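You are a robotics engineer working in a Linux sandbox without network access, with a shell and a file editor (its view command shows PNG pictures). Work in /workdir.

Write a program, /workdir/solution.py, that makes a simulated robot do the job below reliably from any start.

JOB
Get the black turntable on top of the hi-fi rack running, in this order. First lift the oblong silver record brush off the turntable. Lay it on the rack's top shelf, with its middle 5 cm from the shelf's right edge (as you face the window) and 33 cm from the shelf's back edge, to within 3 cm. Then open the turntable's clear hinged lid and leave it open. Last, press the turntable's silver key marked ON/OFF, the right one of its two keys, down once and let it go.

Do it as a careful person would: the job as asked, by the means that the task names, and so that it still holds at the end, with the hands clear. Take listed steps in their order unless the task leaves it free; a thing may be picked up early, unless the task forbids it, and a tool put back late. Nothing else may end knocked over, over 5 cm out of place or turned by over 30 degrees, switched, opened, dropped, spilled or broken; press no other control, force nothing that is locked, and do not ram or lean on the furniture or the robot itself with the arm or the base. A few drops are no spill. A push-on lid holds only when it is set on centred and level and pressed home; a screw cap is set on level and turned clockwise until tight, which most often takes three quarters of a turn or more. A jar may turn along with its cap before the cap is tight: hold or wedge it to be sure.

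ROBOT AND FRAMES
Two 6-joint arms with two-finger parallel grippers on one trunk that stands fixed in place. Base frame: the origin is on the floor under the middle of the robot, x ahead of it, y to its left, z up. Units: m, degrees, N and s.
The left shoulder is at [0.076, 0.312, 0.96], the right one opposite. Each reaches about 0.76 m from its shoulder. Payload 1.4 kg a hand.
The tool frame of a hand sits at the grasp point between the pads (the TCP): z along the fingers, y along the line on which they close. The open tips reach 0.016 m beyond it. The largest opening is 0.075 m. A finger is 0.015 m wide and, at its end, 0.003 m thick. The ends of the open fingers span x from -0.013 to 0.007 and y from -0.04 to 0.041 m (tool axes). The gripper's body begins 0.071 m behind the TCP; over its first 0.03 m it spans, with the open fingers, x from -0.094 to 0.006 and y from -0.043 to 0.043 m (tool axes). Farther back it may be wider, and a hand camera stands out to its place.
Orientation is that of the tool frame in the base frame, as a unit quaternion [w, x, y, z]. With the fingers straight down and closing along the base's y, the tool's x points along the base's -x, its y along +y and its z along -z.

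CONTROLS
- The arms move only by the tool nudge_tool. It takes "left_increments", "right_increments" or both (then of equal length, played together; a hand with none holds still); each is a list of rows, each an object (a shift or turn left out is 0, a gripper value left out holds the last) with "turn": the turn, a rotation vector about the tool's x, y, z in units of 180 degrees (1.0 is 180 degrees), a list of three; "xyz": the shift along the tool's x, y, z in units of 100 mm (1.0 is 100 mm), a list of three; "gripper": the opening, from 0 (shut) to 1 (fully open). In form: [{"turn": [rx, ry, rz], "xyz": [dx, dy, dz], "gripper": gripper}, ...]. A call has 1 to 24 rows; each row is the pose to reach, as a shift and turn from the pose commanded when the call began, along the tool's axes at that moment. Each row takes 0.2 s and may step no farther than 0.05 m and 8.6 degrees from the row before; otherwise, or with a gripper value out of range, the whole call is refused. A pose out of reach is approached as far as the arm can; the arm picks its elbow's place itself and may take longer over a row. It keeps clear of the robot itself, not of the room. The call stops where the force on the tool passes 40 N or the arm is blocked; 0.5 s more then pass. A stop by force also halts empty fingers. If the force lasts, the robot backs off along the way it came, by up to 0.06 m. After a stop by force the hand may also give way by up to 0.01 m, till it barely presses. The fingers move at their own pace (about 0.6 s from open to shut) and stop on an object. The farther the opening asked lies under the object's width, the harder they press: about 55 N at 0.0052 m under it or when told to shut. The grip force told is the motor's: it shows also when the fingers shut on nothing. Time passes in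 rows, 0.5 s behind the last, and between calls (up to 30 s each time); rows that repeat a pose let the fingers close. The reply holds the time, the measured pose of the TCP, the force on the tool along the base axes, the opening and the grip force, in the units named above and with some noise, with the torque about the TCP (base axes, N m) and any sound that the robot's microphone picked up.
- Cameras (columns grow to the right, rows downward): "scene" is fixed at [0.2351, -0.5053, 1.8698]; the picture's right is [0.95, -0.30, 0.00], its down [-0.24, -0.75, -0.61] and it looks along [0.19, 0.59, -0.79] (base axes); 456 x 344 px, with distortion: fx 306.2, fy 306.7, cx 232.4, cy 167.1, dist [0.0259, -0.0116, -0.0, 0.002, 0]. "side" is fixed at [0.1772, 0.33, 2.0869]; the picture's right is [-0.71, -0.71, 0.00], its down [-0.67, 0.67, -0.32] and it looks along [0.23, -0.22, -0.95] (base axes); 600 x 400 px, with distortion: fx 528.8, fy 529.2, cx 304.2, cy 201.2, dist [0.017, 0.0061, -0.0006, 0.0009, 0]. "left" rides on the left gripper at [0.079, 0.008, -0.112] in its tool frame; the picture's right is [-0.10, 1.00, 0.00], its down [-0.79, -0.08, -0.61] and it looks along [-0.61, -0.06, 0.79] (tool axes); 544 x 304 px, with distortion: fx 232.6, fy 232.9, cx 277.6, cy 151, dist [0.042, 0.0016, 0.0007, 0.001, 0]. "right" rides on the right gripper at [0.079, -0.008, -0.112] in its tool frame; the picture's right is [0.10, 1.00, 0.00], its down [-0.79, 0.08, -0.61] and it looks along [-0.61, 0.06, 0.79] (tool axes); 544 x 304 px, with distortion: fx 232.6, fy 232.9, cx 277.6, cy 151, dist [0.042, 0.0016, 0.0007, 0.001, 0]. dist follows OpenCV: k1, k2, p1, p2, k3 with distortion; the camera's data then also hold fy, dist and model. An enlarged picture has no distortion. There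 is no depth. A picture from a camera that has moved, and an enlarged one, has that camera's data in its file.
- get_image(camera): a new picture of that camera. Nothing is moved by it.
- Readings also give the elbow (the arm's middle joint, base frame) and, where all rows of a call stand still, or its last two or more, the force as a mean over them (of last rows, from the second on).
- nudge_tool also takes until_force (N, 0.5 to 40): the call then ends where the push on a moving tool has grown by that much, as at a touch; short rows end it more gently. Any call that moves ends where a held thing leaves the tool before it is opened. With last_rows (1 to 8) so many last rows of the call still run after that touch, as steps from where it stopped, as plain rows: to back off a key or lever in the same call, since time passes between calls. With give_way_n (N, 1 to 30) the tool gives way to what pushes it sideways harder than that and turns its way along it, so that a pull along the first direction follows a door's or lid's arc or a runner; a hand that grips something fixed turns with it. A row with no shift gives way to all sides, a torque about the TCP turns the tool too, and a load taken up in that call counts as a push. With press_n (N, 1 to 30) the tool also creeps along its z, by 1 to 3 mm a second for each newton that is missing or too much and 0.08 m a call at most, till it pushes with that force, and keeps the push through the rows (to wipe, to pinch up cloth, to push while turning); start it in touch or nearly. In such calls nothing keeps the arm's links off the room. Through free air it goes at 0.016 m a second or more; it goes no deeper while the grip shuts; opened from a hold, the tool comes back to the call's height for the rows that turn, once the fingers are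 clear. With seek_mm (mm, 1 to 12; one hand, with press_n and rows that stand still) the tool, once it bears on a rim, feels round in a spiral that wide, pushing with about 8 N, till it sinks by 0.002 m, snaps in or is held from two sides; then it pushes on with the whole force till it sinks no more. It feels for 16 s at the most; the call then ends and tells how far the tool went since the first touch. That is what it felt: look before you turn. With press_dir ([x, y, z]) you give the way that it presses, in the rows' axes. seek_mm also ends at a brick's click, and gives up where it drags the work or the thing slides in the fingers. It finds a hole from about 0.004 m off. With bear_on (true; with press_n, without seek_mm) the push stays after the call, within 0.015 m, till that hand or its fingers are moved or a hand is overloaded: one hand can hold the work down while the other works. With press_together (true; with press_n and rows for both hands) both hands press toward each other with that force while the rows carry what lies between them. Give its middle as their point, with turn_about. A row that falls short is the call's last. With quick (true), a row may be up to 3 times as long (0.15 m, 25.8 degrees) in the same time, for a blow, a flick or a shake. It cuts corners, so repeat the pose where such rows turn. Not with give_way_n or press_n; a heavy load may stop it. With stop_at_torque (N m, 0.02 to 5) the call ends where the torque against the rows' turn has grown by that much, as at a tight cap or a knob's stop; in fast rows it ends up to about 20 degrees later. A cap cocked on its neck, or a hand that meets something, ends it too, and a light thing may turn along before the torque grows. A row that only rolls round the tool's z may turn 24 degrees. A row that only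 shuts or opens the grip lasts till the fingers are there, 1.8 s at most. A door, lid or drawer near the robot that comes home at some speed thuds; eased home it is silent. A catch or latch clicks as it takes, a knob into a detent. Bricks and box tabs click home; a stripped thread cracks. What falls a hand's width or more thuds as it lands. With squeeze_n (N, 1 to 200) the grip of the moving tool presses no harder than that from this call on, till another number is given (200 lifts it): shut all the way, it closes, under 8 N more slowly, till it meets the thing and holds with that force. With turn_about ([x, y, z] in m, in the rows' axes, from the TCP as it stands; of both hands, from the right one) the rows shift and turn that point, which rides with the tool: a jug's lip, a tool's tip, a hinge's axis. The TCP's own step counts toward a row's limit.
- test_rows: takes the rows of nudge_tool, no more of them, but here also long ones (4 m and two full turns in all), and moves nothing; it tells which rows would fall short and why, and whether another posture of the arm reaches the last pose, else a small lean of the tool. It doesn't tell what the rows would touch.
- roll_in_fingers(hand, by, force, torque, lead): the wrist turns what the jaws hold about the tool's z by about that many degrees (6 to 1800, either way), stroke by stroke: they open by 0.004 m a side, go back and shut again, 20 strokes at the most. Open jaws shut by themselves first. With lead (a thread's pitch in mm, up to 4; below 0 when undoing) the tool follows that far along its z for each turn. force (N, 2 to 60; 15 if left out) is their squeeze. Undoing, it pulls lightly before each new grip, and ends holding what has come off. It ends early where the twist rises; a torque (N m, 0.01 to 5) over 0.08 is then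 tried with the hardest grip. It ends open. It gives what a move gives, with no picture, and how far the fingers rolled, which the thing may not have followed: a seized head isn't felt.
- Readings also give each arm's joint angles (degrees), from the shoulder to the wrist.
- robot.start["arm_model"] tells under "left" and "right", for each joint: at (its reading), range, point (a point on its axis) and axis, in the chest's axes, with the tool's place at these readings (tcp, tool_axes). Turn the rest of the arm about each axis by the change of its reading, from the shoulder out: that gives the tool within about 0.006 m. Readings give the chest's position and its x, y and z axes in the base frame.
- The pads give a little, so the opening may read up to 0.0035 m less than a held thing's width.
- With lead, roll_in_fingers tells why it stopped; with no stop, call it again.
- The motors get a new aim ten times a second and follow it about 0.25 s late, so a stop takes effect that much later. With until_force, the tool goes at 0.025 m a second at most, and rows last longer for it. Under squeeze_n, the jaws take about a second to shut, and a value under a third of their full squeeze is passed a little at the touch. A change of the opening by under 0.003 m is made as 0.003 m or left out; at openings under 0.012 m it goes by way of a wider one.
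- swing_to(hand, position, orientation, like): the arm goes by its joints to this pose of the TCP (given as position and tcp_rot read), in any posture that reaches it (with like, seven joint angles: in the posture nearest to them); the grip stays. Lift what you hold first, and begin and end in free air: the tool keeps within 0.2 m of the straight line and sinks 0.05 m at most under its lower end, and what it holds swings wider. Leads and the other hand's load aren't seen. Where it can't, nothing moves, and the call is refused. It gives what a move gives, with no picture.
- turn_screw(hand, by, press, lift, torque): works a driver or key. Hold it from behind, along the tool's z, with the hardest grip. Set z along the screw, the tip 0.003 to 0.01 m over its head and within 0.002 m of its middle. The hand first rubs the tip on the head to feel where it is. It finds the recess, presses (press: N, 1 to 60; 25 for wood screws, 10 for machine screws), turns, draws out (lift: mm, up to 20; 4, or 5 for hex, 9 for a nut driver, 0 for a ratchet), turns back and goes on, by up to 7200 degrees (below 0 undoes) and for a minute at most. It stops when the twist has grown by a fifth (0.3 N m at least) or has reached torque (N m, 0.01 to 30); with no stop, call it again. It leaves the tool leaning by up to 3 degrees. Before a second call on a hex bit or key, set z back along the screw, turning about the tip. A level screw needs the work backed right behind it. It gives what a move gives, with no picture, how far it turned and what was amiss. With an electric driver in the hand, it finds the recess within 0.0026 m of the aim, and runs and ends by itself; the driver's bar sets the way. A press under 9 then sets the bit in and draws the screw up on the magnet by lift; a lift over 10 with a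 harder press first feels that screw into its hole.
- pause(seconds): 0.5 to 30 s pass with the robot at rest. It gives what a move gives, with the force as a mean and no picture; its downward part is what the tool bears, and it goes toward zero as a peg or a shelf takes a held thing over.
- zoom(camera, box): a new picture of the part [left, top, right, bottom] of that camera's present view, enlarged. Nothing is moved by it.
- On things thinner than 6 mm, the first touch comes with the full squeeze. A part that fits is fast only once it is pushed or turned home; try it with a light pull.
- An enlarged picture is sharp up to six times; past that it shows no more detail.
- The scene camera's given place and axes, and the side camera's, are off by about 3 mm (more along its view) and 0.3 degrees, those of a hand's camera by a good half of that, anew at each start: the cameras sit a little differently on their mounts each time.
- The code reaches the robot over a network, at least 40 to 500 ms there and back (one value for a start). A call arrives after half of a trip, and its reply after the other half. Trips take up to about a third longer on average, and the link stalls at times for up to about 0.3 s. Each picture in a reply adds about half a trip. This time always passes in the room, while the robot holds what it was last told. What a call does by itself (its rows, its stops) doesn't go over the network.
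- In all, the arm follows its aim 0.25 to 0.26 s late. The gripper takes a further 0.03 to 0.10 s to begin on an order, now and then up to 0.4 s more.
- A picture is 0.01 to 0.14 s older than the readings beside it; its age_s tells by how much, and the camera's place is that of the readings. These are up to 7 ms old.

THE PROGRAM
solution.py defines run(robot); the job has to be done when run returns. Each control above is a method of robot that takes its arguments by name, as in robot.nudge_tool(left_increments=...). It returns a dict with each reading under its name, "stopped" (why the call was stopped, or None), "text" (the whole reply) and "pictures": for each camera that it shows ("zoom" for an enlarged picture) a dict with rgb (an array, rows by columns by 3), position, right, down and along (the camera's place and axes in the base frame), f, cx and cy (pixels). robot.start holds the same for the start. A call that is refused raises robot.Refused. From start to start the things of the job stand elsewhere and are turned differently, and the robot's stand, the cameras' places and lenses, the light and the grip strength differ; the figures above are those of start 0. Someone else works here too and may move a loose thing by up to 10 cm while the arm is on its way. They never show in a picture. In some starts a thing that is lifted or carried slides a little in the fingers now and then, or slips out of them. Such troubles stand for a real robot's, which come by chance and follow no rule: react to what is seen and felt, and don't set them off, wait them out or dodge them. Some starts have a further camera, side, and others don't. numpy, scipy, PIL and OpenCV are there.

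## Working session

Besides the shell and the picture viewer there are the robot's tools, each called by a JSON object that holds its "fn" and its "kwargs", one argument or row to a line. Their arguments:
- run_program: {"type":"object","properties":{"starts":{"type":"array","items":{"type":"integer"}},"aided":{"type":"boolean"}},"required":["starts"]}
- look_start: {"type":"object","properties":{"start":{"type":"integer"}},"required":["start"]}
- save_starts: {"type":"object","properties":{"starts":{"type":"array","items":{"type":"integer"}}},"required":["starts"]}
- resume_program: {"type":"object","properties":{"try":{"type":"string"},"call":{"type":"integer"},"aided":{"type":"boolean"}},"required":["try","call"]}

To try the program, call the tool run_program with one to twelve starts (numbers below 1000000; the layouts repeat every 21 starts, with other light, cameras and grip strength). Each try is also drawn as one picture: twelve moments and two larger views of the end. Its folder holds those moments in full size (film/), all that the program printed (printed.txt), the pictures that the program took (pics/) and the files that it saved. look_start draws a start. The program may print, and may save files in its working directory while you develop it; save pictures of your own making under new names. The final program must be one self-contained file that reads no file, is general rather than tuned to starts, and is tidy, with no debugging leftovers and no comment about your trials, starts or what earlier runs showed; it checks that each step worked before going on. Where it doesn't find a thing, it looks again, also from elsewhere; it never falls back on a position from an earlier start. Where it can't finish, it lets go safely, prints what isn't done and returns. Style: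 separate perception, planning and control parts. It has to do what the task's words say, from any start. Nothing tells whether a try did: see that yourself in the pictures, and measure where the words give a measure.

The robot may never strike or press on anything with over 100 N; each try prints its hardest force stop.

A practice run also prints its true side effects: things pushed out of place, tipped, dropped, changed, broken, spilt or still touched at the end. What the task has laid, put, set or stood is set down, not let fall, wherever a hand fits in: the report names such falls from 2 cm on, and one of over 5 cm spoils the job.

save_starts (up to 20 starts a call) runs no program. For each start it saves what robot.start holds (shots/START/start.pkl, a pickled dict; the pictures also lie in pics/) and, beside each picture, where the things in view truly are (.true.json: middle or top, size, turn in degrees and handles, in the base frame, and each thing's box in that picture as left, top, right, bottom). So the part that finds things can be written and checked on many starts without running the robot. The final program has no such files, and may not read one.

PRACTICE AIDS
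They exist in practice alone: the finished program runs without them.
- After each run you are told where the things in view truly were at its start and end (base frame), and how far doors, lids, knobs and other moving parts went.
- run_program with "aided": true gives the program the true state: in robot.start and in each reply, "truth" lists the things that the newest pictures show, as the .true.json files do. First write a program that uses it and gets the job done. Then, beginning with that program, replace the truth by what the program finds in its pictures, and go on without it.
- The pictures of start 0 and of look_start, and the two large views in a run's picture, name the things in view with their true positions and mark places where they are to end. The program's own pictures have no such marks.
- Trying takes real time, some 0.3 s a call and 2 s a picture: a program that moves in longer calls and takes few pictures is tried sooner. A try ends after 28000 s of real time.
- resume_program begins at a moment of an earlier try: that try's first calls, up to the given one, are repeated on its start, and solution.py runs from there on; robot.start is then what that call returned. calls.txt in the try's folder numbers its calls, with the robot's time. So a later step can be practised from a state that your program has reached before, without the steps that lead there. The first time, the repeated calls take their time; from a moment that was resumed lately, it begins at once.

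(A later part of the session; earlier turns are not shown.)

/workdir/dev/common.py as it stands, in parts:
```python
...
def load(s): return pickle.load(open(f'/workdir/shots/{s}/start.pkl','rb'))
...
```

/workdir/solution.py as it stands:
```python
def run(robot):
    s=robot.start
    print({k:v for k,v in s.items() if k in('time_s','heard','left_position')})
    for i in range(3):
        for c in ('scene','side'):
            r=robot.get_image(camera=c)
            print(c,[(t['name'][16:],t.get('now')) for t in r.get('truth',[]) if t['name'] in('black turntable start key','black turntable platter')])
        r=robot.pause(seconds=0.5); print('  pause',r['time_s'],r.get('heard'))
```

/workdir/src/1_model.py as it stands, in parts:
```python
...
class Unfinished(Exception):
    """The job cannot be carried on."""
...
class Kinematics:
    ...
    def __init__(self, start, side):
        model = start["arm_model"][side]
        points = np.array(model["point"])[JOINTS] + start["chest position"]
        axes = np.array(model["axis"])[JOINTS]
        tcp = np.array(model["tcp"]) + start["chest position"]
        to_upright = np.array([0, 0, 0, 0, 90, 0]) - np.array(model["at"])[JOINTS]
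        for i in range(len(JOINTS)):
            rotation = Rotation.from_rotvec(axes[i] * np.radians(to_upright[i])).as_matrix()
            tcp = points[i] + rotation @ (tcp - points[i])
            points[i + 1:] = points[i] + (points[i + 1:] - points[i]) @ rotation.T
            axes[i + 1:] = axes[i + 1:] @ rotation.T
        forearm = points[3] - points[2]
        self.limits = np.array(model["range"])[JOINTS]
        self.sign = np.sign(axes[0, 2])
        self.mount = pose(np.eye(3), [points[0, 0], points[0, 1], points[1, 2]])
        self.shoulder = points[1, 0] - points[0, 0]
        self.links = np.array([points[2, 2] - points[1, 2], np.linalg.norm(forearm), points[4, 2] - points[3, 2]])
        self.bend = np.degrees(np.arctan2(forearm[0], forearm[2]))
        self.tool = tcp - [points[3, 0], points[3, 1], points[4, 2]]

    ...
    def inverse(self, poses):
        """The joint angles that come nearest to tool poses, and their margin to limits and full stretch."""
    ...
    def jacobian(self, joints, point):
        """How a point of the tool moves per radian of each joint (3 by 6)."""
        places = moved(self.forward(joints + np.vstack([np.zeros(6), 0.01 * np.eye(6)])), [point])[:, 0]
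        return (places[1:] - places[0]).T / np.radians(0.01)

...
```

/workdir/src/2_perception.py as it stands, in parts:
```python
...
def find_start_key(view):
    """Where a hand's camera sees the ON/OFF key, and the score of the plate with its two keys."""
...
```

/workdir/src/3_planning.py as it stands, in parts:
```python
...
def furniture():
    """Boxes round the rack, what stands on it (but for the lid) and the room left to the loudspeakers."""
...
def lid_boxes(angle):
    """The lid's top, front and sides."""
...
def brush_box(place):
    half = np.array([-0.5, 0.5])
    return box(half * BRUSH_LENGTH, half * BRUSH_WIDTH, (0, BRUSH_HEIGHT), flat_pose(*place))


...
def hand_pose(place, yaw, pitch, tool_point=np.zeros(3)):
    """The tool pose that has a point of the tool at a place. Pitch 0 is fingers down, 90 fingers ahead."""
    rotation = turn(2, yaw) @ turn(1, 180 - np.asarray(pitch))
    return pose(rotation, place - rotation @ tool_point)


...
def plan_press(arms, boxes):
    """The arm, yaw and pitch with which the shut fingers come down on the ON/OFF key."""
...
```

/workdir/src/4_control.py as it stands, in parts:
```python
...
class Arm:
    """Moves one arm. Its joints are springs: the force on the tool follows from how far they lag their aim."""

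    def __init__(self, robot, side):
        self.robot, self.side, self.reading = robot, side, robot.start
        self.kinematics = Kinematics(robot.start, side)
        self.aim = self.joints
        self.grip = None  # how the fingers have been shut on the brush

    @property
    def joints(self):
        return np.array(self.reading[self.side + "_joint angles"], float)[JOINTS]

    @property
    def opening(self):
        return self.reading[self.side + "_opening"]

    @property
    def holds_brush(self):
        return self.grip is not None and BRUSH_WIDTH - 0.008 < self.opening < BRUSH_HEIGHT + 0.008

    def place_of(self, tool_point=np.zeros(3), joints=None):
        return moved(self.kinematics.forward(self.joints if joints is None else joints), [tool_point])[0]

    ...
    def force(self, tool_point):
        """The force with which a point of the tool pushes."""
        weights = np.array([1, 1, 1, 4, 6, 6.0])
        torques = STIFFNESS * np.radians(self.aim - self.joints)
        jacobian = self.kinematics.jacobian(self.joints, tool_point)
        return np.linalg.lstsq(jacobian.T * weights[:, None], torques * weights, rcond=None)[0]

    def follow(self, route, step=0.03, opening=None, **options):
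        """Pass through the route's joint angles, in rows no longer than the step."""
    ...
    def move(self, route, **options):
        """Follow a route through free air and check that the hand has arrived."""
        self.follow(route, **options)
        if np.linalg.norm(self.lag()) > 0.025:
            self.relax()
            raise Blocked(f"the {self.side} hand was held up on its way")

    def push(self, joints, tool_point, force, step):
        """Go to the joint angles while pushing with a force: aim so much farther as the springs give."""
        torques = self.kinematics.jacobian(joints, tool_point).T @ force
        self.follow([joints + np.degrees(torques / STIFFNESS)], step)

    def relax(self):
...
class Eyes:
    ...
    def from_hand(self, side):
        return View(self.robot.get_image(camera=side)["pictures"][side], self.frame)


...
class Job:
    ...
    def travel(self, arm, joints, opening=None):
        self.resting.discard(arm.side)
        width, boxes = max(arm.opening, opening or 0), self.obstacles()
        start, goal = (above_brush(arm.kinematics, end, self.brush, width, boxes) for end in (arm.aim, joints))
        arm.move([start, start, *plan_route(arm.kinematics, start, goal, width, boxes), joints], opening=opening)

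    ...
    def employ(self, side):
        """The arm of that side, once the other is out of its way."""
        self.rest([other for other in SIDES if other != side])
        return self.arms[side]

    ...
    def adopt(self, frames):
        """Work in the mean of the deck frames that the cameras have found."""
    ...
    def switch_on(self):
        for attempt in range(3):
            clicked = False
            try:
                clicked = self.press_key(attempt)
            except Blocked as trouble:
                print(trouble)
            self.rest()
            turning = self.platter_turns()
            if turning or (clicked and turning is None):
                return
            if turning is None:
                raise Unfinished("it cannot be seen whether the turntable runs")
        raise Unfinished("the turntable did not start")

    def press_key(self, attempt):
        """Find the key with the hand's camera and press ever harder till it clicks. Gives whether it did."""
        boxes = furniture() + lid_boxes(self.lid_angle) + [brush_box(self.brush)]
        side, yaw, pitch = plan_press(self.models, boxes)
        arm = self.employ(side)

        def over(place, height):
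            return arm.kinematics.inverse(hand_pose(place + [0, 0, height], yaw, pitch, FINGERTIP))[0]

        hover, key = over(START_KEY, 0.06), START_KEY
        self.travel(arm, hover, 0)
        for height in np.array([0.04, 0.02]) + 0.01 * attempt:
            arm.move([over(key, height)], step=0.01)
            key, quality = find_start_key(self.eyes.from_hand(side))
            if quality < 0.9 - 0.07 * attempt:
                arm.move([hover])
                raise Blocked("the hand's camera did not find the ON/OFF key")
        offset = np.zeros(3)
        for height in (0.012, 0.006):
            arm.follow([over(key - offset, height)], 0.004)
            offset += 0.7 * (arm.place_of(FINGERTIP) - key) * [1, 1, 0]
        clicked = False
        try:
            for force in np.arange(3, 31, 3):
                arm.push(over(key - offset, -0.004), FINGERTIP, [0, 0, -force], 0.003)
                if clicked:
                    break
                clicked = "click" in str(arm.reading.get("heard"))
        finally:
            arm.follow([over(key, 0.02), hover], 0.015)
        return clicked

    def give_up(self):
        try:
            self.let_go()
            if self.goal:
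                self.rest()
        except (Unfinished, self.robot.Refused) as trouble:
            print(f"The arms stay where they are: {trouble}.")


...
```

```bash
cd /workdir && cat > dev/keyrig.py <<'E'


# ===== key rig (development only) =====
import pickle
def run(robot):
    class R:
        def __getattr__(s,n): return getattr(robot,n)
    r=R(); st=dict(robot.pause(seconds=0.5)); base=pickle.loads(MODEL)
    st['arm_model']=robot.start.get('arm_model') or base['arm_model']; st.setdefault('chest position',base['chest position'])
    T={}; st['pictures']={}
    for c in ('scene','side'):
        try: g=robot.get_image(camera=c)
        except robot.Refused: continue
        st['pictures'][c]=g['pictures'][c]; T.update({t['name']:t for t in g['truth']})
    r.start=st; job=Job(r)
    l=T['turntable lid']; a=np.array(l['axis']); a/=np.linalg.norm(a); u=np.array([a[1],-a[0],0])
    M=np.eye(4); M[:3,0]=u; M[:3,1]=a; M[:2,3]=(np.array(l['pivot'])-0.182*u+0.05*a)[:2]
    job.adopt(dict.fromkeys(job.eyes.frames,M)); job.lid_angle=l['now']; job.brush=job.goal=Place(-0.115,-0.344,SHELF_TOP,20); job.resting=set(SIDES)
    side,yaw,pitch=plan_press(job.models,furniture()+lid_boxes(job.lid_angle)+[brush_box(job.brush)]); arm=job.employ(side)
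    over=lambda place,h: arm.kinematics.inverse(hand_pose(place+[0,0,h],yaw,pitch,FINGERTIP))[0]
    bent=lambda q,f: q+np.degrees(arm.kinematics.jacobian(q,FINGERTIP).T@[0,0,f]/STIFFNESS)
    hover,key0=over(START_KEY,0.06),START_KEY; job.travel(arm,hover,0)
    for h in (0.04,0.02):
        arm.move([over(key0,h)],step=0.01); key0,q=find_start_key(job.eyes.from_hand(side))
    print(side,yaw,pitch,key0.round(4),'joint change per cm up',(over(key0,.01)-over(key0,0)).round(2),'dz/dq',arm.kinematics.jacobian(over(key0,0),FINGERTIP)[2].round(3))
    arm.move([hover])
    def platter():
        for c in st['pictures']:
            for t in robot.get_image(camera=c)['truth']:
                if t['name']=='black turntable platter': return t['now']
    def running():
        robot.pause(seconds=1.5); a=platter(); robot.pause(seconds=0.5); return abs(platter()-a)>5
    rng=np.random.default_rng(1); on=running(); res={}
    for n in range(N):
        for name,(heights,forces,step,out) in WAYS.items():
            key=key0+np.r_[rng.uniform(-.003,.003,2),rng.uniform(-.001,.001)]; offset=np.zeros(3); heard=''
            def note(tag):
                nonlocal heard
                if 'click' in str(arm.reading.get('heard')): heard+=tag
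            arm.move([over(key,0.03)],step=0.01)
            for h in heights:
                arm.follow([over(key-offset,h)],0.004); note('h'); offset+=0.7*(arm.place_of(FINGERTIP)-key)*[1,1,0]
            z0=arm.place_of(FINGERTIP)[2]
            for f in forces:
                arm.push(over(key-offset,-0.004),FINGERTIP,[0,0,-f],step); note('p')
            tip=arm.place_of(FINGERTIP); F=arm.force(FINGERTIP)[2]
            if out=='old': arm.follow([over(key,0.02),hover],0.015)
            elif out=='fast': arm.follow([hover],0.045)
            else: arm.follow([bent(arm.joints,out[0]),hover],out[1])
            note('w'); now=running()
            res.setdefault(name,[]).append(('+' if now else '-')+heard if now!=on else 'BAD(%s,%s)'%('on' if on else 'off',heard)); on=now
            if n==0: print(name,'margin %.1f'%((z0-tip[2])*1000),'tip-key',((tip-key)*1000).round(1),'F %.1f'%F)
    for k,v in res.items(): print(k,'bad %d/%d'%(sum('BAD' in x for x in v),len(v)),' '.join(v))
E
cat > dev/rig.sh <<'E'
#!/bin/bash
# rig.sh N 'WAYS'
cd /workdir; cat src/[1-4]_*.py dev/keyrig.py > solution.py
python3 - "$1" "$2" >> solution.py <<'P'
import pickle,sys
s=pickle.load(open('shots/0/start.pkl','rb'))
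print('MODEL=',repr(pickle.dumps({k:s[k] for k in('arm_model','chest position')}))); print('N=',sys.argv[1]); print('WAYS=',sys.argv[2])
P
python3 -m py_compile solution.py
E
chmod +x dev/rig.sh; dev/rig.sh 12 "dict(old=((.012,.006),(3,6),.003,'old'), A=((.022,.014),(8,),.006,'old'), B=((.022,.014),(8,),.006,(6,.03)), C=((.022,.014),(8,),.006,'fast'), D=((.022,.014),(8,),.012,(8,.045)))"; echo ok
```

```text
ok
```

{"fn": "resume_program", "kwargs": {
  "try": "022_start2019",
  "call": 104,
  "aided": true
}}

```text
start 2019: the program ran to its end; ended at 1099 s after 566 calls; force stops 0; side effects: none; picture: runs/047_start2019/film.png
truly, at the start (base frame, m): carbon record brush middle [0.509, -0.01, 1.062], turned 0.0 degrees; turntable lid middle [0.621, 0.204, 1.028], turned to -0.0 degrees (shut 0.0, open 75.0); black turntable start key middle [0.465, 0.039, 0.98], slid to -0.0 (shut 0.0, open 0.002); brass weight middle [0.465, 0.386, 0.986], turned -90.0 degrees; fir cone middle [0.501, -0.528, 0.967], turned -96.0 degrees; stylus box lid middle [0.509, 0.487, 0.916], turned to -0.0 degrees (shut 0.0, open 105.0); stylus box middle [0.51, 0.487, 0.899], turned -90.0 degrees; red ornament middle [0.45, -0.049, 0.649], turned -90.0 degrees; disc player next key middle [0.448, 0.016, 0.701], slid to -0.0 (shut 0.0, open 0.002); right speaker grille middle [0.423, -0.599, 0.639], turned -102.0 degrees; black turntable speed key middle [0.465, 0.079, 0.98], slid to -0.0 (shut 0.0, open 0.002); disc player back key middle [0.448, 0.052, 0.701], slid to -0.0 (shut 0.0, open 0.002); disc player power key middle [0.448, 0.385, 0.675], slid to -0.0 (shut 0.0, open 0.002); disc player stop key middle [0.448, 0.092, 0.701], slid to -0.0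 (shut 0.0, open 0.002); right loudspeaker middle [0.541, -0.624, 0.638], turned -102.0 degrees; black turntable cue lever middle [0.682, 0.024, 0.985], turned to -0.0 degrees (shut 0.0, open 50.0)
truly, at the end (base frame, m): carbon record brush middle [0.529, -0.091, 0.904], turned 23.0 degrees; turntable lid middle [0.808, 0.204, 1.188], turned to 73.2 degrees (shut 0.0, open 75.0); black turntable start key middle [0.465, 0.039, 0.98], slid to -0.0 (shut 0.0, open 0.002); black turntable speed key middle [0.465, 0.079, 0.98], slid to -0.0 (shut 0.0, open 0.002); black turntable cue lever middle [0.682, 0.024, 0.985], turned to -0.0 degrees (shut 0.0, open 50.0); fir cone middle [0.501, -0.528, 0.967], turned -96.0 degrees; black turntable middle [0.627, 0.204, 0.952], turned -90.0 degrees; black turntable arm tube middle [0.736, 0.054, 1.022], turned to -0.1 degrees (shut 0.0, open 14.0); black turntable tonearm middle [0.743, 0.054, 1.016], turned to 0.0 degrees (shut 0.0, open 51.0); record middle [0.64, 0.254, 0.995], turned 85.0 degrees; black turntable platter middle [0.64, 0.254, 0.981], turned to 87305.3 degrees (shut 0.0, open 360.0); fir cone middle [0.449, -0.655, 0.965], turned 76.0 degrees; brass weight middle [0.465, 0.386, 0.986], turned -90.0 degrees; disc player middle [0.625, 0.2, 0.698], turned -90.0 degrees
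truly, parts that move: turntable lid turns from 0 (shut) to 75 (open) degrees: -0 at the start, -0 to 73.2 on the way, 73.2 at the end; black turntable start key slides from 0 (shut) to 2 (open) mm: -0 at the start, -0 to 2 on the way, -0 at the end; stylus box lid turns from 0 (shut) to 105 (open) degrees: -0 at the start, -0 to -0 on the way, -0 at the end; disc player next key slides from 0 (shut) to 2 (open) mm: -0 at the start, -0 to -0 on the way, -0 at the end; black turntable speed key slides from 0 (shut) to 2 (open) mm: -0 at the start, -0 to -0 on the way, -0 at the end; disc player back key slides from 0 (shut) to 2 (open) mm: -0 at the start, -0 to -0 on the way, -0 at the end; disc player power key slides from 0 (shut) to 2 (open) mm: -0 at the start, -0 to -0 on the way, -0 at the end; disc player stop key slides from 0 (shut) to 2 (open) mm: -0 at the start, -0 to -0 on the way, -0 at the end
left -10.0 30.0 [-0.1765 -0.227   0.9865] joint change per cm up [ 0.    0.77 -3.57  2.8   0.    0.  ] dz/dq [ 0.    -0.467 -0.322 -0.076  0.019 -0.   ]
old margin 5.8 tip-key [ 0.  -0.1 -0.1] F -6.8
A margin 15.4 tip-key [-3.3  2.3 -2. ] F -8.8
B margin 16.6 tip-key [-4.7  2.  -2.7] F -8.8
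C margin 15.8 tip-key [-5.   3.1 -2.4] F -9.0
D margin 14.8 tip-key [-3.5  2.1 -1.6] F -9.0
old bad 1/12 +p -p +p -p +p -p +p -p -p -p +p BAD(off,p)
A bad 4/12 -p +p -p +p -p BAD(off,p) -p BAD(off,p) BAD(off,p) +p BAD(on,p) +p
B bad 1/12 +p -p +p -p +p BAD(off,p) +p +p +p -p -p -p
C bad 1/12 -p +p -p +p -p +p -p -p -p +p +p BAD(off,p)
D bad 0/12 +p -p +p -p +p -p +p +p +p -p -p +p
```

```bash
cd /workdir
python3 - <<'E'
s=open('dev/keyrig.py').read()
head=s[:s.index('    rng=np.random')]
open('dev/keyrig_head.py','w').write(head)
open('dev/keyrig_slow.py','w').write(head+'''
    def state():
        T={}
        for c in ('side','scene'):
            T.update({t['name']:t.get('now') for t in robot.get_image(camera=c)['truth']})
            if 'black turntable start key' in T and 'black turntable platter' in T: break
        return T.get('black turntable start key'),T.get('black turntable platter')
    key=key0; offset=np.zeros(3); last=None
    for h in (.03,.022,.014):
        arm.follow([over(key-offset,h)],0.004); offset+=0.7*(arm.place_of(FINGERTIP)-key)*[1,1,0]
    top=over(key-offset,.014); low=bent(over(key-offset,-.004),-7); up=over(key,.02)
    plan=[('dn',top+(low-top)*t) for t in np.linspace(0,1,21)[3:]]+[('up',low+(up-low)*t) for t in np.linspace(0,1,25)[1:]]
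    for tag,q in plan:
        arm.follow([q],0.01); k,p=state(); j=arm.joints
        print(tag,'z%.1f'%((arm.place_of(FINGERTIP)-key)[2]*1000),'xy',((arm.place_of(FINGERTIP)-key)[:2]*1000).round(1),'F%.1f'%arm.force(FINGERTIP)[2],'key',k and round(k*1000,1),'dplat',None if last is None else round(p-last[0]),'dq',None if last is None else (j-last[1])[:5].round(1),arm.reading.get('heard') or ''); last=p,j
    arm.follow([hover])
''')
E
sed -i 's#dev/keyrig.py#dev/${RIG:-keyrig}.py#' dev/rig.sh; RIG=keyrig_slow dev/rig.sh 1 0; echo ok
```

```text
ok
```

{"fn": "resume_program", "kwargs": {
  "try": "022_start2019",
  "call": 104,
  "aided": true
}}

```text
start 2019: the program ran to its end; ended at 270 s after 98 calls; force stops 0; side effects: none; picture: runs/048_start2019/film.png
truly, at the start (base frame, m): carbon record brush middle [0.509, -0.01, 1.062], turned 0.0 degrees; turntable lid middle [0.621, 0.204, 1.028], turned to -0.0 degrees (shut 0.0, open 75.0); black turntable start key middle [0.465, 0.039, 0.98], slid to -0.0 (shut 0.0, open 0.002); brass weight middle [0.465, 0.386, 0.986], turned -90.0 degrees; fir cone middle [0.501, -0.528, 0.967], turned -96.0 degrees; stylus box lid middle [0.509, 0.487, 0.916], turned to -0.0 degrees (shut 0.0, open 105.0); stylus box middle [0.51, 0.487, 0.899], turned -90.0 degrees; red ornament middle [0.45, -0.049, 0.649], turned -90.0 degrees; disc player next key middle [0.448, 0.016, 0.701], slid to -0.0 (shut 0.0, open 0.002); right speaker grille middle [0.423, -0.599, 0.639], turned -102.0 degrees; black turntable speed key middle [0.465, 0.079, 0.98], slid to -0.0 (shut 0.0, open 0.002); disc player back key middle [0.448, 0.052, 0.701], slid to -0.0 (shut 0.0, open 0.002); disc player power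 key middle [0.448, 0.385, 0.675], slid to -0.0 (shut 0.0, open 0.002); disc player stop key middle [0.448, 0.092, 0.701], slid to -0.0 (shut 0.0, open 0.002); right loudspeaker middle [0.541, -0.624, 0.638], turned -102.0 degrees; black turntable cue lever middle [0.682, 0.024, 0.985], turned to -0.0 degrees (shut 0.0, open 50.0)
truly, at the end (base frame, m): carbon record brush middle [0.529, -0.091, 0.904], turned 23.0 degrees; turntable lid middle [0.807, 0.204, 1.188], turned to 72.8 degrees (shut 0.0, open 75.0); black turntable start key middle [0.465, 0.039, 0.98], slid to -0.0 (shut 0.0, open 0.002); black turntable speed key middle [0.465, 0.079, 0.98], slid to -0.0 (shut 0.0, open 0.002); black turntable cue lever middle [0.682, 0.024, 0.985], turned to -0.0 degrees (shut 0.0, open 50.0); black turntable middle [0.627, 0.204, 0.952], turned -90.0 degrees; fir cone middle [0.501, -0.528, 0.967], turned -96.0 degrees; black turntable arm tube middle [0.736, 0.054, 1.022], turned to -0.1 degrees (shut 0.0, open 14.0); record middle [0.64, 0.254, 0.995], turned -123.0 degrees; black turntable tonearm middle [0.743, 0.054, 1.016], turned to 0.0 degrees (shut 0.0, open 51.0); black turntable platter middle [0.64, 0.254, 0.981], turned to 12633.0 degrees (shut 0.0, open 360.0); fir cone middle [0.449, -0.655, 0.965], turned 76.0 degrees; brass weight middle [0.465, 0.386, 0.986], turned -90.0 degrees; disc player middle [0.625, 0.2, 0.698], turned -90.0 degrees
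truly, parts that move: turntable lid turns from 0 (shut) to 75 (open) degrees: -0 at the start, -0 to 72.8 on the way, 72.8 at the end; black turntable start key slides from 0 (shut) to 2 (open) mm: -0 at the start, -0 to 2 on the way, -0 at the end; stylus box lid turns from 0 (shut) to 105 (open) degrees: -0 at the start, -0 to -0 on the way, -0 at the end; disc player next key slides from 0 (shut) to 2 (open) mm: -0 at the start, -0 to -0 on the way, -0 at the end; black turntable speed key slides from 0 (shut) to 2 (open) mm: -0 at the start, -0 to -0 on the way, -0 at the end; disc player back key slides from 0 (shut) to 2 (open) mm: -0 at the start, -0 to -0 on the way, -0 at the end; disc player power key slides from 0 (shut) to 2 (open) mm: -0 at the start, -0 to -0 on the way, -0 at the end; disc player stop key slides from 0 (shut) to 2 (open) mm: -0 at the start, -0 to -0 on the way, -0 at the end
8  1.6] F-4.0 key 1.7 dplat 354 dq [ 0.1 -0.2  0.4 -0.3  0. ] 
dn z-2.0 xy [-4.8  2. ] F-4.3 key 2.0 dplat 366 dq [0.  0.1 0.1 0.  0.1] 
dn z-0.9 xy [-4.3  2. ] F-5.1 key 2.0 dplat 360 dq [ 0.  -0.5  0.7 -0.7  0.1] 
dn z-1.5 xy [-4.5  2.3] F-5.6 key 2.0 dplat 350 dq [0.  0.  0.1 0.  0. ] 
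dn z-2.0 xy [-4.6  1.6] F-6.1 key 2.0 dplat 362 dq [ 0.1 -0.1  0.3 -0.3  0.1] 
dn z-2.1 xy [-4.9  1.8] F-6.7 key 2.0 dplat 358 dq [ 0.  -0.1  0.2 -0.1  0. ] 
dn z-2.1 xy [-4.5  2.2] F-7.2 key 2.0 dplat 352 dq [-0.1 -0.4  0.7 -0.6 -0.1] 
dn z-2.6 xy [-4.3  2. ] F-7.7 key 2.0 dplat 358 dq [ 0.  -0.1  0.3 -0.3  0. ] 
up z-2.6 xy [-4.8  2.4] F-7.2 key 2.0 dplat 366 dq [ 0.   0.1 -0.2  0.3  0. ] 
up z-2.2 xy [-4.5  2.1] F-6.7 key 2.0 dplat 352 dq [ 0.   0.3 -0.6  0.4  0. ] 
up z-2.1 xy [-3.9  2.8] F-6.2 key 2.0 dplat 360 dq [-0.1  0.6 -1.1  0.9  0. ] 
up z-2.2 xy [-4.6  2.6] F-5.6 key 2.0 dplat 358 dq [0.1 0.  0.  0.1 0.1] 
up z-1.6 xy [-4.3  2.4] F-5.2 key 2.0 dplat 358 dq [ 0.   0.  -0.1  0.   0. ] 
up z-1.1 xy [-4.2  2.3] F-4.8 key 1.2 dplat 354 dq [ 0.   0.5 -1.   0.8  0. ] 
up z-0.5 xy [-3.8  3. ] F-4.4 key 0.7 dplat 352 dq [-0.1  0.2 -0.5  0.4  0. ] 
up z0.0 xy [-3.5  3.9] F-3.9 key 0.1 dplat 354 dq [-0.1  0.1 -0.3  0.3  0. ] 
up z0.4 xy [-4.1  3.3] F-3.5 key 0.0 dplat 350 dq [ 0.1  0.  -0.1  0.1  0. ] 
up z0.6 xy [-3.7  3. ] F-3.0 key -0.0 dplat 352 dq [ 0.   0.6 -1.1  0.8  0. ] 
up z1.1 xy [-4.3  2.4] F-2.6 key 0.2 dplat 352 dq [ 0.1  0.  -0.1  0.1  0. ] 
up z0.4 xy [-6.1  4.4] F-2.1 key -0.0 dplat 356 dq [-0.1  0.   0.   0.6 -0.1] 
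up z1.9 xy [-4.8  3.4] F-1.8 key -0.0 dplat 356 dq [ 0.   0.2 -0.6  0.1  0. ] 
up z5.2 xy [-5.2  2. ] F-2.1 key -0.0 dplat 362 dq [ 0.2  0.  -0.7  0.4  0.1] 
up z6.1 xy [-4.9  2.8] F-1.8 key -0.0 dplat 356 dq [-0.1  0.  -0.2  0.2  0. ] 
up z6.4 xy [-3.   1.4] F-1.1 key -0.0 dplat 348 dq [ 0.   0.2 -0.3 -0.3  0. ] 
up z12.7 xy [-2.9  1.3] F-2.3 key -0.0 dplat 370 dq [ 0.  -0.1 -1.2  0.8  0. ] 
up z14.0 xy [-2.2  0.8] F-1.9 key -0.0 dplat 354 dq [ 0.   0.1 -0.4  0.1  0. ] 
up z15.4 xy [-2.2  0.8] F-1.8 key -0.0 dplat 362 dq [ 0.   0.  -0.3  0.2  0. ] 
up z18.2 xy [-0.6 -0.4] F-1.8 key -0.0 dplat 392 dq [ 0.   0.  -0.5 -0.1  0. ] 
up z21.0 xy [-1.1  1.2] F-2.1 key -0.0 dplat 398 dq [-0.1 -0.1 -0.5  0.6  0. ] 
up z23.9 xy [0.2 0.2] F-2.1 key -0.0 dplat 364 dq [ 0.   0.1 -0.7  0.1  0. ] 
up z24.4 xy [ 0.4 -0.1] F-1.7 key -0.0 dplat 352 dq [ 0.   0.  -0.1  0.   0. ] 
up z29.2 xy [ 2.8 -1.8] F-2.1 key -0.0 dplat 364 dq [ 0.   0.3 -1.4  0.3  0. ]
```

```bash
cd /workdir && head -14 runs/048_start2019/printed.txt | cut -c1-110
cat dev/keyrig_head.py > dev/keyrig2.py; cat >> dev/keyrig2.py <<'E'
    rng=np.random.default_rng(1); on=running(); res={}; info={}
    for n in range(N):
        for name,(force,step,out,ostep) in WAYS.items():
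            key=key0+np.r_[rng.uniform(-.003,.003,2),rng.uniform(-.001,.001)]; offset=np.zeros(3)
            arm.move([over(key,0.03)],step=0.01)
            for h in (.022,.014):
                arm.follow([over(key-offset,h)],0.004); offset+=0.7*(arm.place_of(FINGERTIP)-key)*[1,1,0]
            early=bool(arm.reading.get('heard')); z0=arm.place_of(FINGERTIP)[2]
            arm.push(over(key-offset,-0.004),FINGERTIP,[0,0,-force],step); click='click' in str(arm.reading.get('heard'))
            tip=arm.place_of(FINGERTIP); F=arm.reading[side+'_wrist_force'][2]
            mid=running()
            arm.follow(([bent(arm.joints,out)] if out else [])+[hover],ostep); end=running()
            res.setdefault(name,[]).append((mid==on,end!=mid,early,not click)); on=end
            info.setdefault(name,[]).append(np.r_[(z0-tip[2])*1000,(tip-key)[:2]*1000,F])
    for k,v in res.items():
        i=np.array(info[k]); print(k,WAYS[k],'n',len(v),'bad down/up/early/silent',np.sum(v,0),'margin,x,y,F min',i.min(0).round(),'max',i.max(0).round())
E
RIG=keyrig2 dev/rig.sh 24 "dict(A=(8,.006,0,.015), B=(8,.012,6,.03), C=(8,.02,0,.045), D=(10,.03,8,.045))"
```

```text
left -10.0 30.0 [-0.177 -0.227  0.987] joint change per cm up [ 0.    0.78 -3.58  2.8   0.    0.  ] dz/dq [ 0.
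dn z7.5 xy [-2.1  1.1] F-0.0 key -0.0 dplat None dq None 
dn z4.9 xy [-2.6  2.1] F0.0 key -0.0 dplat 0 dq [-0.1 -0.1  0.7 -0.3 -0.1] 
dn z2.9 xy [-3.4  1.7] F-0.1 key -0.0 dplat 0 dq [ 0.1  0.   0.4 -0.2  0. ] 
dn z1.4 xy [-3.7  1.9] F-0.3 key 0.2 dplat 0 dq [ 0.  -0.1  0.5 -0.3  0. ] 
dn z1.8 xy [-3.6  1.8] F-1.0 key -0.0 dplat 0 dq [ 0.  -0.1  0.1 -0.1  0. ] 
dn z1.2 xy [-3.9  2. ] F-1.5 key -0.0 dplat 0 dq [0.  0.  0.1 0.  0. ] 
dn z1.1 xy [-4.5  2.5] F-2.1 key -0.0 dplat 0 dq [ 0.  -0.4  0.7 -0.4  0. ] 
dn z0.8 xy [-4.   2.2] F-2.6 key 1.1 dplat 54 dq [ 0.   0.   0.1 -0.2  0. ] click
dn z0.0 xy [-4.9  1.7] F-3.1 key 1.0 dplat 361 dq [ 0.1 -0.2  0.5 -0.3  0. ] 
dn z-0.5 xy [-4.2  2.3] F-3.5 key 1.6 dplat 358 dq [-0.1 -0.1  0.3 -0.3  0. ] 
dn z-0.7 xy [-4.8  1.6] F-4.0 key 1.7 dplat 354 dq [ 0.1 -0.2  0.4 -0.3  0. ] 
dn z-2.0 xy [-4.8  2. ] F-4.3 key 2.0 dplat 366 dq [0.  0.1 0.1 0.  0.1] 
dn z-0.9 xy [-4.3  2. ] F-5.1 key 2.0 dplat 360 dq [ 0.  -0.5  0.7 -0.7  0.1] 
```

{"fn": "resume_program", "kwargs": {
  "try": "022_start2019",
  "call": 104,
  "aided": true
}}

```text
start 2019: the program crashed; ended at 787 s after 421 calls; force stops 1, the hardest at 40 N; side effects: turntable start is still touched; picture: runs/049_start2019/film.png
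truly, at the start (base frame, m): carbon record brush middle [0.509, -0.01, 1.062], turned 0.0 degrees; turntable lid middle [0.621, 0.204, 1.028], turned to -0.0 degrees (shut 0.0, open 75.0); black turntable start key middle [0.465, 0.039, 0.98], slid to -0.0 (shut 0.0, open 0.002); brass weight middle [0.465, 0.386, 0.986], turned -90.0 degrees; fir cone middle [0.501, -0.528, 0.967], turned -96.0 degrees; stylus box lid middle [0.509, 0.487, 0.916], turned to -0.0 degrees (shut 0.0, open 105.0); stylus box middle [0.51, 0.487, 0.899], turned -90.0 degrees; red ornament middle [0.45, -0.049, 0.649], turned -90.0 degrees; disc player next key middle [0.448, 0.016, 0.701], slid to -0.0 (shut 0.0, open 0.002); right speaker grille middle [0.423, -0.599, 0.639], turned -102.0 degrees; black turntable speed key middle [0.465, 0.079, 0.98], slid to -0.0 (shut 0.0, open 0.002); disc player back key middle [0.448, 0.052, 0.701], slid to -0.0 (shut 0.0, open 0.002); disc player power key middle [0.448, 0.385, 0.675], slid to -0.0 (shut 0.0, open 0.002); disc player stop key middle [0.448, 0.092, 0.701], slid to -0.0 (shut 0.0, open 0.002); right loudspeaker middle [0.541, -0.624, 0.638], turned -102.0 degrees; black turntable cue lever middle [0.682, 0.024, 0.985], turned to -0.0 degrees (shut 0.0, open 50.0)
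truly, at the end (base frame, m): carbon record brush middle [0.529, -0.091, 0.904], turned 23.0 degrees; turntable lid middle [0.808, 0.204, 1.188], turned to 73.1 degrees (shut 0.0, open 75.0); black turntable start key middle [0.465, 0.039, 0.98], slid to -0.0 (shut 0.0, open 0.002); black turntable speed key middle [0.465, 0.079, 0.98], slid to -0.0 (shut 0.0, open 0.002); black turntable cue lever middle [0.682, 0.024, 0.985], turned to -0.0 degrees (shut 0.0, open 50.0); black turntable middle [0.627, 0.204, 0.952], turned -90.0 degrees; fir cone middle [0.501, -0.528, 0.967], turned -96.0 degrees; black turntable arm tube middle [0.736, 0.054, 1.022], turned to -0.1 degrees (shut 0.0, open 14.0); record middle [0.64, 0.254, 0.995], turned -36.0 degrees; black turntable platter middle [0.64, 0.254, 0.981], turned to 58626.0 degrees (shut 0.0, open 360.0); black turntable tonearm middle [0.743, 0.054, 1.016], turned to 0.0 degrees (shut 0.0, open 51.0); fir cone middle [0.449, -0.655, 0.965], turned 76.0 degrees; brass weight middle [0.465, 0.386, 0.986], turned -90.0 degrees; disc player middle [0.625, 0.2, 0.698], turned -90.0 degrees
truly, parts that move: turntable lid turns from 0 (shut) to 75 (open) degrees: -0 at the start, -0 to 73.1 on the way, 73.1 at the end; black turntable start key slides from 0 (shut) to 2 (open) mm: -0 at the start, -0 to 2 on the way, -0 at the end; stylus box lid turns from 0 (shut) to 105 (open) degrees: -0 at the start, -0 to -0 on the way, -0 at the end; disc player next key slides from 0 (shut) to 2 (open) mm: -0 at the start, -0 to -0 on the way, -0 at the end; black turntable speed key slides from 0 (shut) to 2 (open) mm: -0 at the start, -0 to -0 on the way, -0 at the end; disc player back key slides from 0 (shut) to 2 (open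) mm: -0 at the start, -0 to -0 on the way, -0 at the end; disc player power key slides from 0 (shut) to 2 (open) mm: -0 at the start, -0 to -0 on the way, -0 at the end; disc player stop key slides from 0 (shut) to 2 (open) mm: -0 at the start, -0 to -0 on the way, -0 at the end
left -10.0 30.0 [-0.177 -0.227  0.987] joint change per cm up [ 0.    0.78 -3.58  2.8   0.    0.  ] dz/dq [ 0.    -0.466 -0.322 -0.076  0.019 -0.   ]
Traceback (most recent call last):
  File "solution.py", line 1432, in run
    arm.push(over(key-offset,-0.004),FINGERTIP,[0,0,-force],step); click='click' in str(arm.reading.get('heard'))
    ~~~~~~~~^^^^^^^^^^^^^^^^^^^^^^^^^^^^^^^^^^^^^^^^^^^^^^^^^^^^^
  File "solution.py", line 947, in push
    self.follow([joints + np.degrees(torques / STIFFNESS)], step)
    ~~~~~~~~~~~^^^^^^^^^^^^^^^^^^^^^^^^^^^^^^^^^^^^^^^^^^^^^^^^^^
  File "solution.py", line 935, in follow
    raise Blocked(f"the {self.side} arm stopped: {reason}")
<run_path>.Blocked: the left arm stopped: stopped in row 3 (left hand): the force on the tool passed its limit at 40 N (the readings are from after the stop); the commanded pose is now the measured one
```

```bash
cd /workdir
python3 - <<'E'
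s=open('dev/keyrig2.py').read()
s=s.replace("""            arm.push(over(key-offset,-0.004),FINGERTIP,[0,0,-force],step); click=""","""            try: arm.push(over(key-offset,-0.004),FINGERTIP,[0,0,-force],step)
            except Blocked: print(name,'force stop'); arm.follow([hover]); on=running(); continue
            click=""")
open('dev/keyrig2.py','w').write(s)
E
RIG=keyrig2 dev/rig.sh 28 "dict(A=(8,.003,0,.015), B=(8,.006,6,.03), C=(8,.009,0,.045), D=(8,.012,8,.045))"
```

```text
(no output)
```

{"fn": "resume_program", "kwargs": {
  "try": "022_start2019",
  "call": 104,
  "aided": true
}}

```text
start 2019: the program ran to its end; ended at 2419 s after 1466 calls; force stops 1, the hardest at 40 N; side effects: none; picture: runs/050_start2019/film.png
truly, at the start (base frame, m): carbon record brush middle [0.509, -0.01, 1.062], turned 0.0 degrees; turntable lid middle [0.621, 0.204, 1.028], turned to -0.0 degrees (shut 0.0, open 75.0); black turntable start key middle [0.465, 0.039, 0.98], slid to -0.0 (shut 0.0, open 0.002); brass weight middle [0.465, 0.386, 0.986], turned -90.0 degrees; fir cone middle [0.501, -0.528, 0.967], turned -96.0 degrees; stylus box lid middle [0.509, 0.487, 0.916], turned to -0.0 degrees (shut 0.0, open 105.0); stylus box middle [0.51, 0.487, 0.899], turned -90.0 degrees; red ornament middle [0.45, -0.049, 0.649], turned -90.0 degrees; disc player next key middle [0.448, 0.016, 0.701], slid to -0.0 (shut 0.0, open 0.002); right speaker grille middle [0.423, -0.599, 0.639], turned -102.0 degrees; black turntable speed key middle [0.465, 0.079, 0.98], slid to -0.0 (shut 0.0, open 0.002); disc player back key middle [0.448, 0.052, 0.701], slid to -0.0 (shut 0.0, open 0.002); disc player power key middle [0.448, 0.385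, 0.675], slid to -0.0 (shut 0.0, open 0.002); disc player stop key middle [0.448, 0.092, 0.701], slid to -0.0 (shut 0.0, open 0.002); right loudspeaker middle [0.541, -0.624, 0.638], turned -102.0 degrees; black turntable cue lever middle [0.682, 0.024, 0.985], turned to -0.0 degrees (shut 0.0, open 50.0)
truly, at the end (base frame, m): carbon record brush middle [0.529, -0.091, 0.904], turned 23.0 degrees; turntable lid middle [0.811, 0.204, 1.188], turned to 74.1 degrees (shut 0.0, open 75.0); black turntable start key middle [0.465, 0.039, 0.98], slid to -0.0 (shut 0.0, open 0.002); black turntable speed key middle [0.465, 0.079, 0.98], slid to -0.0 (shut 0.0, open 0.002); black turntable cue lever middle [0.682, 0.024, 0.985], turned to -0.0 degrees (shut 0.0, open 50.0); black turntable middle [0.627, 0.204, 0.952], turned -90.0 degrees; fir cone middle [0.501, -0.528, 0.967], turned -96.0 degrees; black turntable arm tube middle [0.736, 0.054, 1.022], turned to -0.1 degrees (shut 0.0, open 14.0); record middle [0.64, 0.254, 0.995], turned -106.0 degrees; black turntable tonearm middle [0.743, 0.054, 1.016], turned to 0.0 degrees (shut 0.0, open 51.0); black turntable platter middle [0.64, 0.254, 0.981], turned to 229696.0 degrees (shut 0.0, open 360.0); fir cone middle [0.449, -0.655, 0.965], turned 76.0 degrees; brass weight middle [0.465, 0.386, 0.986], turned -90.0 degrees; disc player middle [0.625, 0.2, 0.698], turned -90.0 degrees
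truly, parts that move: turntable lid turns from 0 (shut) to 75 (open) degrees: -0 at the start, -0 to 74.1 on the way, 74.1 at the end; black turntable start key slides from 0 (shut) to 2 (open) mm: -0 at the start, -0 to 2 on the way, -0 at the end; stylus box lid turns from 0 (shut) to 105 (open) degrees: -0 at the start, -0 to -0 on the way, -0 at the end; disc player next key slides from 0 (shut) to 2 (open) mm: -0 at the start, -0 to -0 on the way, -0 at the end; black turntable speed key slides from 0 (shut) to 2 (open) mm: -0 at the start, -0 to -0 on the way, -0 at the end; disc player back key slides from 0 (shut) to 2 (open) mm: -0 at the start, -0 to -0 on the way, -0 at the end; disc player power key slides from 0 (shut) to 2 (open) mm: -0 at the start, -0 to -0 on the way, -0 at the end; disc player stop key slides from 0 (shut) to 2 (open) mm: -0 at the start, -0 to -0 on the way, -0 at the end
left -10.0 30.0 [-0.178 -0.226  0.988] joint change per cm up [ 0.    0.77 -3.57  2.8   0.    0.  ] dz/dq [ 0.    -0.465 -0.322 -0.076  0.019 -0.   ]
C force stop
A (8, 0.003, 0, 0.015) n 28 bad down/up/early/silent [6 7 0 0] margin,x,y,F min [ 9. -6.  0.  4.] max [18. -2.  3. 12.]
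B (8, 0.006, 6, 0.03) n 28 bad down/up/early/silent [0 0 0 0] margin,x,y,F min [ 9. -5. -1.  3.] max [19. -2.  3. 12.]
C (8, 0.009, 0, 0.045) n 27 bad down/up/early/silent [0 0 0 0] margin,x,y,F min [ 8. -5. -0.  4.] max [18. -2.  3. 13.]
D (8, 0.012, 8, 0.045) n 28 bad down/up/early/silent [0 0 0 0] margin,x,y,F min [ 9. -6. -0.  5.] max [19. -1.  3. 13.]
```

```bash
cd /workdir
python3 - <<'E'
p='src/4_control.py'; s=open(p).read()
def sub(a,b):
    global s
    assert s.count(a)==1,a
    s=s.replace(a,b)
sub('''    def place_of(self, tool_point''','''    @property
    def heard_click(self):
        return "click" in str(self.reading.get("heard"))

    def place_of(self, tool_point''')
sub('''    def push(self, joints, tool_point, force, step):
        """Go to the joint angles while pushing with a force: aim so much farther as the springs give."""
        torques = self.kinematics.jacobian(joints, tool_point).T @ force
        self.follow([joints + np.degrees(torques / STIFFNESS)], step)
''','''    def loaded(self, joints, tool_point, force):
        """The aim that pushes with a force at these joint angles: so much farther as the springs give."""
        torques = self.kinematics.jacobian(joints, tool_point).T @ force
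        return joints + np.degrees(torques / STIFFNESS)

    def push(self, joints, tool_point, force, step):
        self.follow([self.loaded(joints, tool_point, force)], step)
''')
sub('''                raise Unfinished("it cannot be seen whether the turntable runs")
''','''                raise Unfinished("it cannot be seen whether the turntable runs")
            if clicked:
                print("the key has clicked but the turntable stands still, so one press was not enough")
''')
sub('''"""Find the key with the hand's camera and press ever harder till it clicks. Gives whether it did."""''',
    '''"""Find the key with the hand's camera, press it and let it go. Gives whether it clicked."""''')
sub("for height in np.array([0.04, 0.02]) + 0.01 * attempt:","for height in np.array([0.04, 0.03]) + 0.01 * attempt:")
a=s.index("        offset = np.zeros(3)\n        for height in (0.012, 0.006):"); b=s.index("    def give_up")
s=s[:a]+'''        offset = np.zeros(3)
        for height in (0.023, 0.016):
            arm.follow([over(key - offset, height)], 0.004)
            offset += 0.7 * (arm.place_of(FINGERTIP) - key) * [1, 1, 0]
        # Down and up go briskly: in a slow stroke the joints stick and slip, which can work the key twice.
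        try:
            for force in (8, 16, 24):
                if not arm.heard_click:
                    arm.push(over(key - offset, -0.004), FINGERTIP, [0, 0, -force], 0.012)
            return arm.heard_click
        finally:
            arm.follow([arm.loaded(arm.joints, FINGERTIP, [0, 0, 8]), hover], 0.045)

'''+s[b:]
open(p,'w').write(s)
E
sed -n '/def switch_on/,/def give_up/p' src/4_control.py
cat dev/keyrig_head.py > dev/keyrig3.py; cat >> dev/keyrig3.py <<'E'
    on=running(); res=[]; info=[]; push=arm.push; state={}
    def spy(q,*a):
        z0=arm.place_of(FINGERTIP)[2]; state['n']+=1; push(q,*a); tip=arm.place_of(FINGERTIP)
        info.append(np.r_[(z0-tip[2])*1000,(tip-key0)[:2]*1000,arm.reading[side+'_wrist_force'][2]])
    arm.push=spy
    for n in range(N):
        state['n']=0
        try: c='c' if job.press_key(0) else 'silent'
        except Blocked as e: c='STOP'; print(str(e)[:90])
        now=running(); res.append((c,state['n'],'ok' if now!=on else 'BAD')); on=now
    i=np.array(info); print({k:res.count(k) for k in set(res)},'margin,x,y,F min',i.min(0).round(),'max',i.max(0).round())
E
RIG=keyrig3 dev/rig.sh 30 0; for s in 036_start2087 034_start2074; do grep -n zoom runs/$s/calls.txt | tail -10 | head -3; done
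```

```text
    def switch_on(self):
        for attempt in range(3):
            clicked = False
            try:
                clicked = self.press_key(attempt)
            except Blocked as trouble:
                print(trouble)
            self.rest()
            turning = self.platter_turns()
            if turning or (clicked and turning is None):
                return
            if turning is None:
                raise Unfinished("it cannot be seen whether the turntable runs")
            if clicked:
                print("the key has clicked but the turntable stands still, so one press was not enough")
        raise Unfinished("the turntable did not start")

    def press_key(self, attempt):
        """Find the key with the hand's camera, press it and let it go. Gives whether it clicked."""
        boxes = furniture() + lid_boxes(self.lid_angle) + [brush_box(self.brush)]
        side, yaw, pitch = plan_press(self.models, boxes)
        arm = self.employ(side)

        def over(place, height):
            return arm.kinematics.inverse(hand_pose(place + [0, 0, height], yaw, pitch, FINGERTIP))[0]

        hover, key = over(START_KEY, 0.06), START_KEY
        self.travel(arm, hover, 0)
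        for height in np.array([0.04, 0.03]) + 0.01 * attempt:
            arm.move([over(key, height)], step=0.01)
            key, quality = find_start_key(self.eyes.from_hand(side))
            if quality < 0.9 - 0.07 * attempt:
                arm.move([hover])
                raise Blocked("the hand's camera did not find the ON/OFF key")
        offset = np.zeros(3)
        for height in (0.023, 0.016):
            arm.follow([over(key - offset, height)], 0.004)
            offset += 0.7 * (arm.place_of(FINGERTIP) - key) * [1, 1, 0]
        # Down and up go briskly: in a slow stroke the joints stick and slip, which can work the key twice.
        try:
            for force in (8, 16, 24):
                if not arm.heard_click:
                    arm.push(over(key - offset, -0.004), FINGERTIP, [0, 0, -force], 0.012)
            return arm.heard_click
        finally:
            arm.follow([arm.loaded(arm.joints, FINGERTIP, [0, 0, 8]), hover], 0.045)

    def give_up(self):
98:98 128.4 s zoom
112:112 160.5 s zoom
113:113 160.7 s zoom
94:94 139.0 s zoom
108:108 173.2 s zoom
109:109 173.5 s zoom
```

{"fn": "resume_program", "kwargs": {
  "try": "036_start2069",
  "call": 107,
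  "aided": true
}}

```text
start 2069: the program ran to its end; ended at 621 s after 404 calls; force stops 0; side effects: none; picture: runs/051_start2069/film.png
truly, at the start (base frame, m): carbon record brush middle [0.561, 0.048, 1.062], turned 0.0 degrees; turntable lid middle [0.571, 0.254, 1.028], turned to -0.0 degrees (shut 0.0, open 75.0); black turntable start key middle [0.415, 0.089, 0.98], slid to -0.0 (shut 0.0, open 0.002); brass weight middle [0.415, 0.436, 0.986], turned -90.0 degrees; fir cone middle [0.451, -0.478, 0.967], turned -96.0 degrees; stylus box lid middle [0.459, 0.537, 0.916], turned to -0.0 degrees (shut 0.0, open 105.0); stylus box middle [0.46, 0.537, 0.899], turned -90.0 degrees; fir cone middle [0.399, -0.605, 0.965], turned 76.0 degrees; right speaker grille middle [0.373, -0.549, 0.639], turned -102.0 degrees; black turntable speed key middle [0.415, 0.129, 0.98], slid to -0.0 (shut 0.0, open 0.002); red ornament middle [0.4, 0.001, 0.649], turned -90.0 degrees; right loudspeaker middle [0.491, -0.574, 0.638], turned -102.0 degrees; record middle [0.59, 0.304, 0.995], turned -90.0 degrees; black turntable platter middle [0.59, 0.304, 0.981], turned to -0.0 degrees (shut 0.0, open 360.0); disc player power key middle [0.398, 0.435, 0.675], slid to -0.0 (shut 0.0, open 0.002); disc player next key middle [0.398, 0.066, 0.701], slid to -0.0 (shut 0.0, open 0.002)
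truly, at the end (base frame, m): carbon record brush middle [0.477, -0.037, 0.904], turned 17.0 degrees; turntable lid middle [0.763, 0.254, 1.188], turned to 74.7 degrees (shut 0.0, open 75.0); black turntable start key middle [0.415, 0.089, 0.98], slid to -0.0 (shut 0.0, open 0.002); black turntable speed key middle [0.415, 0.129, 0.98], slid to -0.0 (shut 0.0, open 0.002); black turntable cue lever middle [0.632, 0.074, 0.985], turned to -0.0 degrees (shut 0.0, open 50.0); fir cone middle [0.451, -0.478, 0.967], turned -96.0 degrees; black turntable middle [0.577, 0.254, 0.952], turned -90.0 degrees; black turntable arm tube middle [0.686, 0.104, 1.022], turned to -0.1 degrees (shut 0.0, open 14.0); black turntable tonearm middle [0.693, 0.104, 1.016], turned to 0.0 degrees (shut 0.0, open 51.0); record middle [0.59, 0.304, 0.995], turned 140.0 degrees; black turntable platter middle [0.59, 0.304, 0.981], turned to 46210.3 degrees (shut 0.0, open 360.0); fir cone middle [0.399, -0.605, 0.965], turned 76.0 degrees; brass weight middle [0.415, 0.436, 0.986], turned -90.0 degrees; disc player middle [0.575, 0.25, 0.698], turned -90.0 degrees; red ornament middle [0.4, 0.001, 0.649], turned -90.0 degrees
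truly, parts that move: turntable lid turns from 0 (shut) to 75 (open) degrees: -0 at the start, -0 to 74.7 on the way, 74.7 at the end; black turntable start key slides from 0 (shut) to 2 (open) mm: -0 at the start, -0 to 2 on the way, -0 at the end; stylus box lid turns from 0 (shut) to 105 (open) degrees: -0 at the start, -0 to -0 on the way, -0 at the end; black turntable speed key slides from 0 (shut) to 2 (open) mm: -0 at the start, -0 to -0 on the way, -0 at the end; black turntable platter turns from 0 (shut) to 360 (open) degrees: -0 at the start, -0 to 46210.3 on the way, 46210.3 at the end; disc player power key slides from 0 (shut) to 2 (open) mm: -0 at the start, -0 to -0 on the way, -0 at the end; disc player next key slides from 0 (shut) to 2 (open) mm: -0 at the start, -0 to -0 on the way, -0 at the end; disc player back key slides from 0 (shut) to 2 (open) mm: -0 at the start, -0 to -0 on the way, -0 at the end
left 0.0 25.0 [-0.1715 -0.22    0.9795] joint change per cm up [ 0.    0.34 -2.76  2.42  0.    0.  ] dz/dq [ 0.    -0.398 -0.303 -0.053  0.016 -0.   ]
{('c', 1, 'ok'): 30} margin,x,y,F min [ 9. -4. -0.  6.] max [12. -1.  2. 14.]
```

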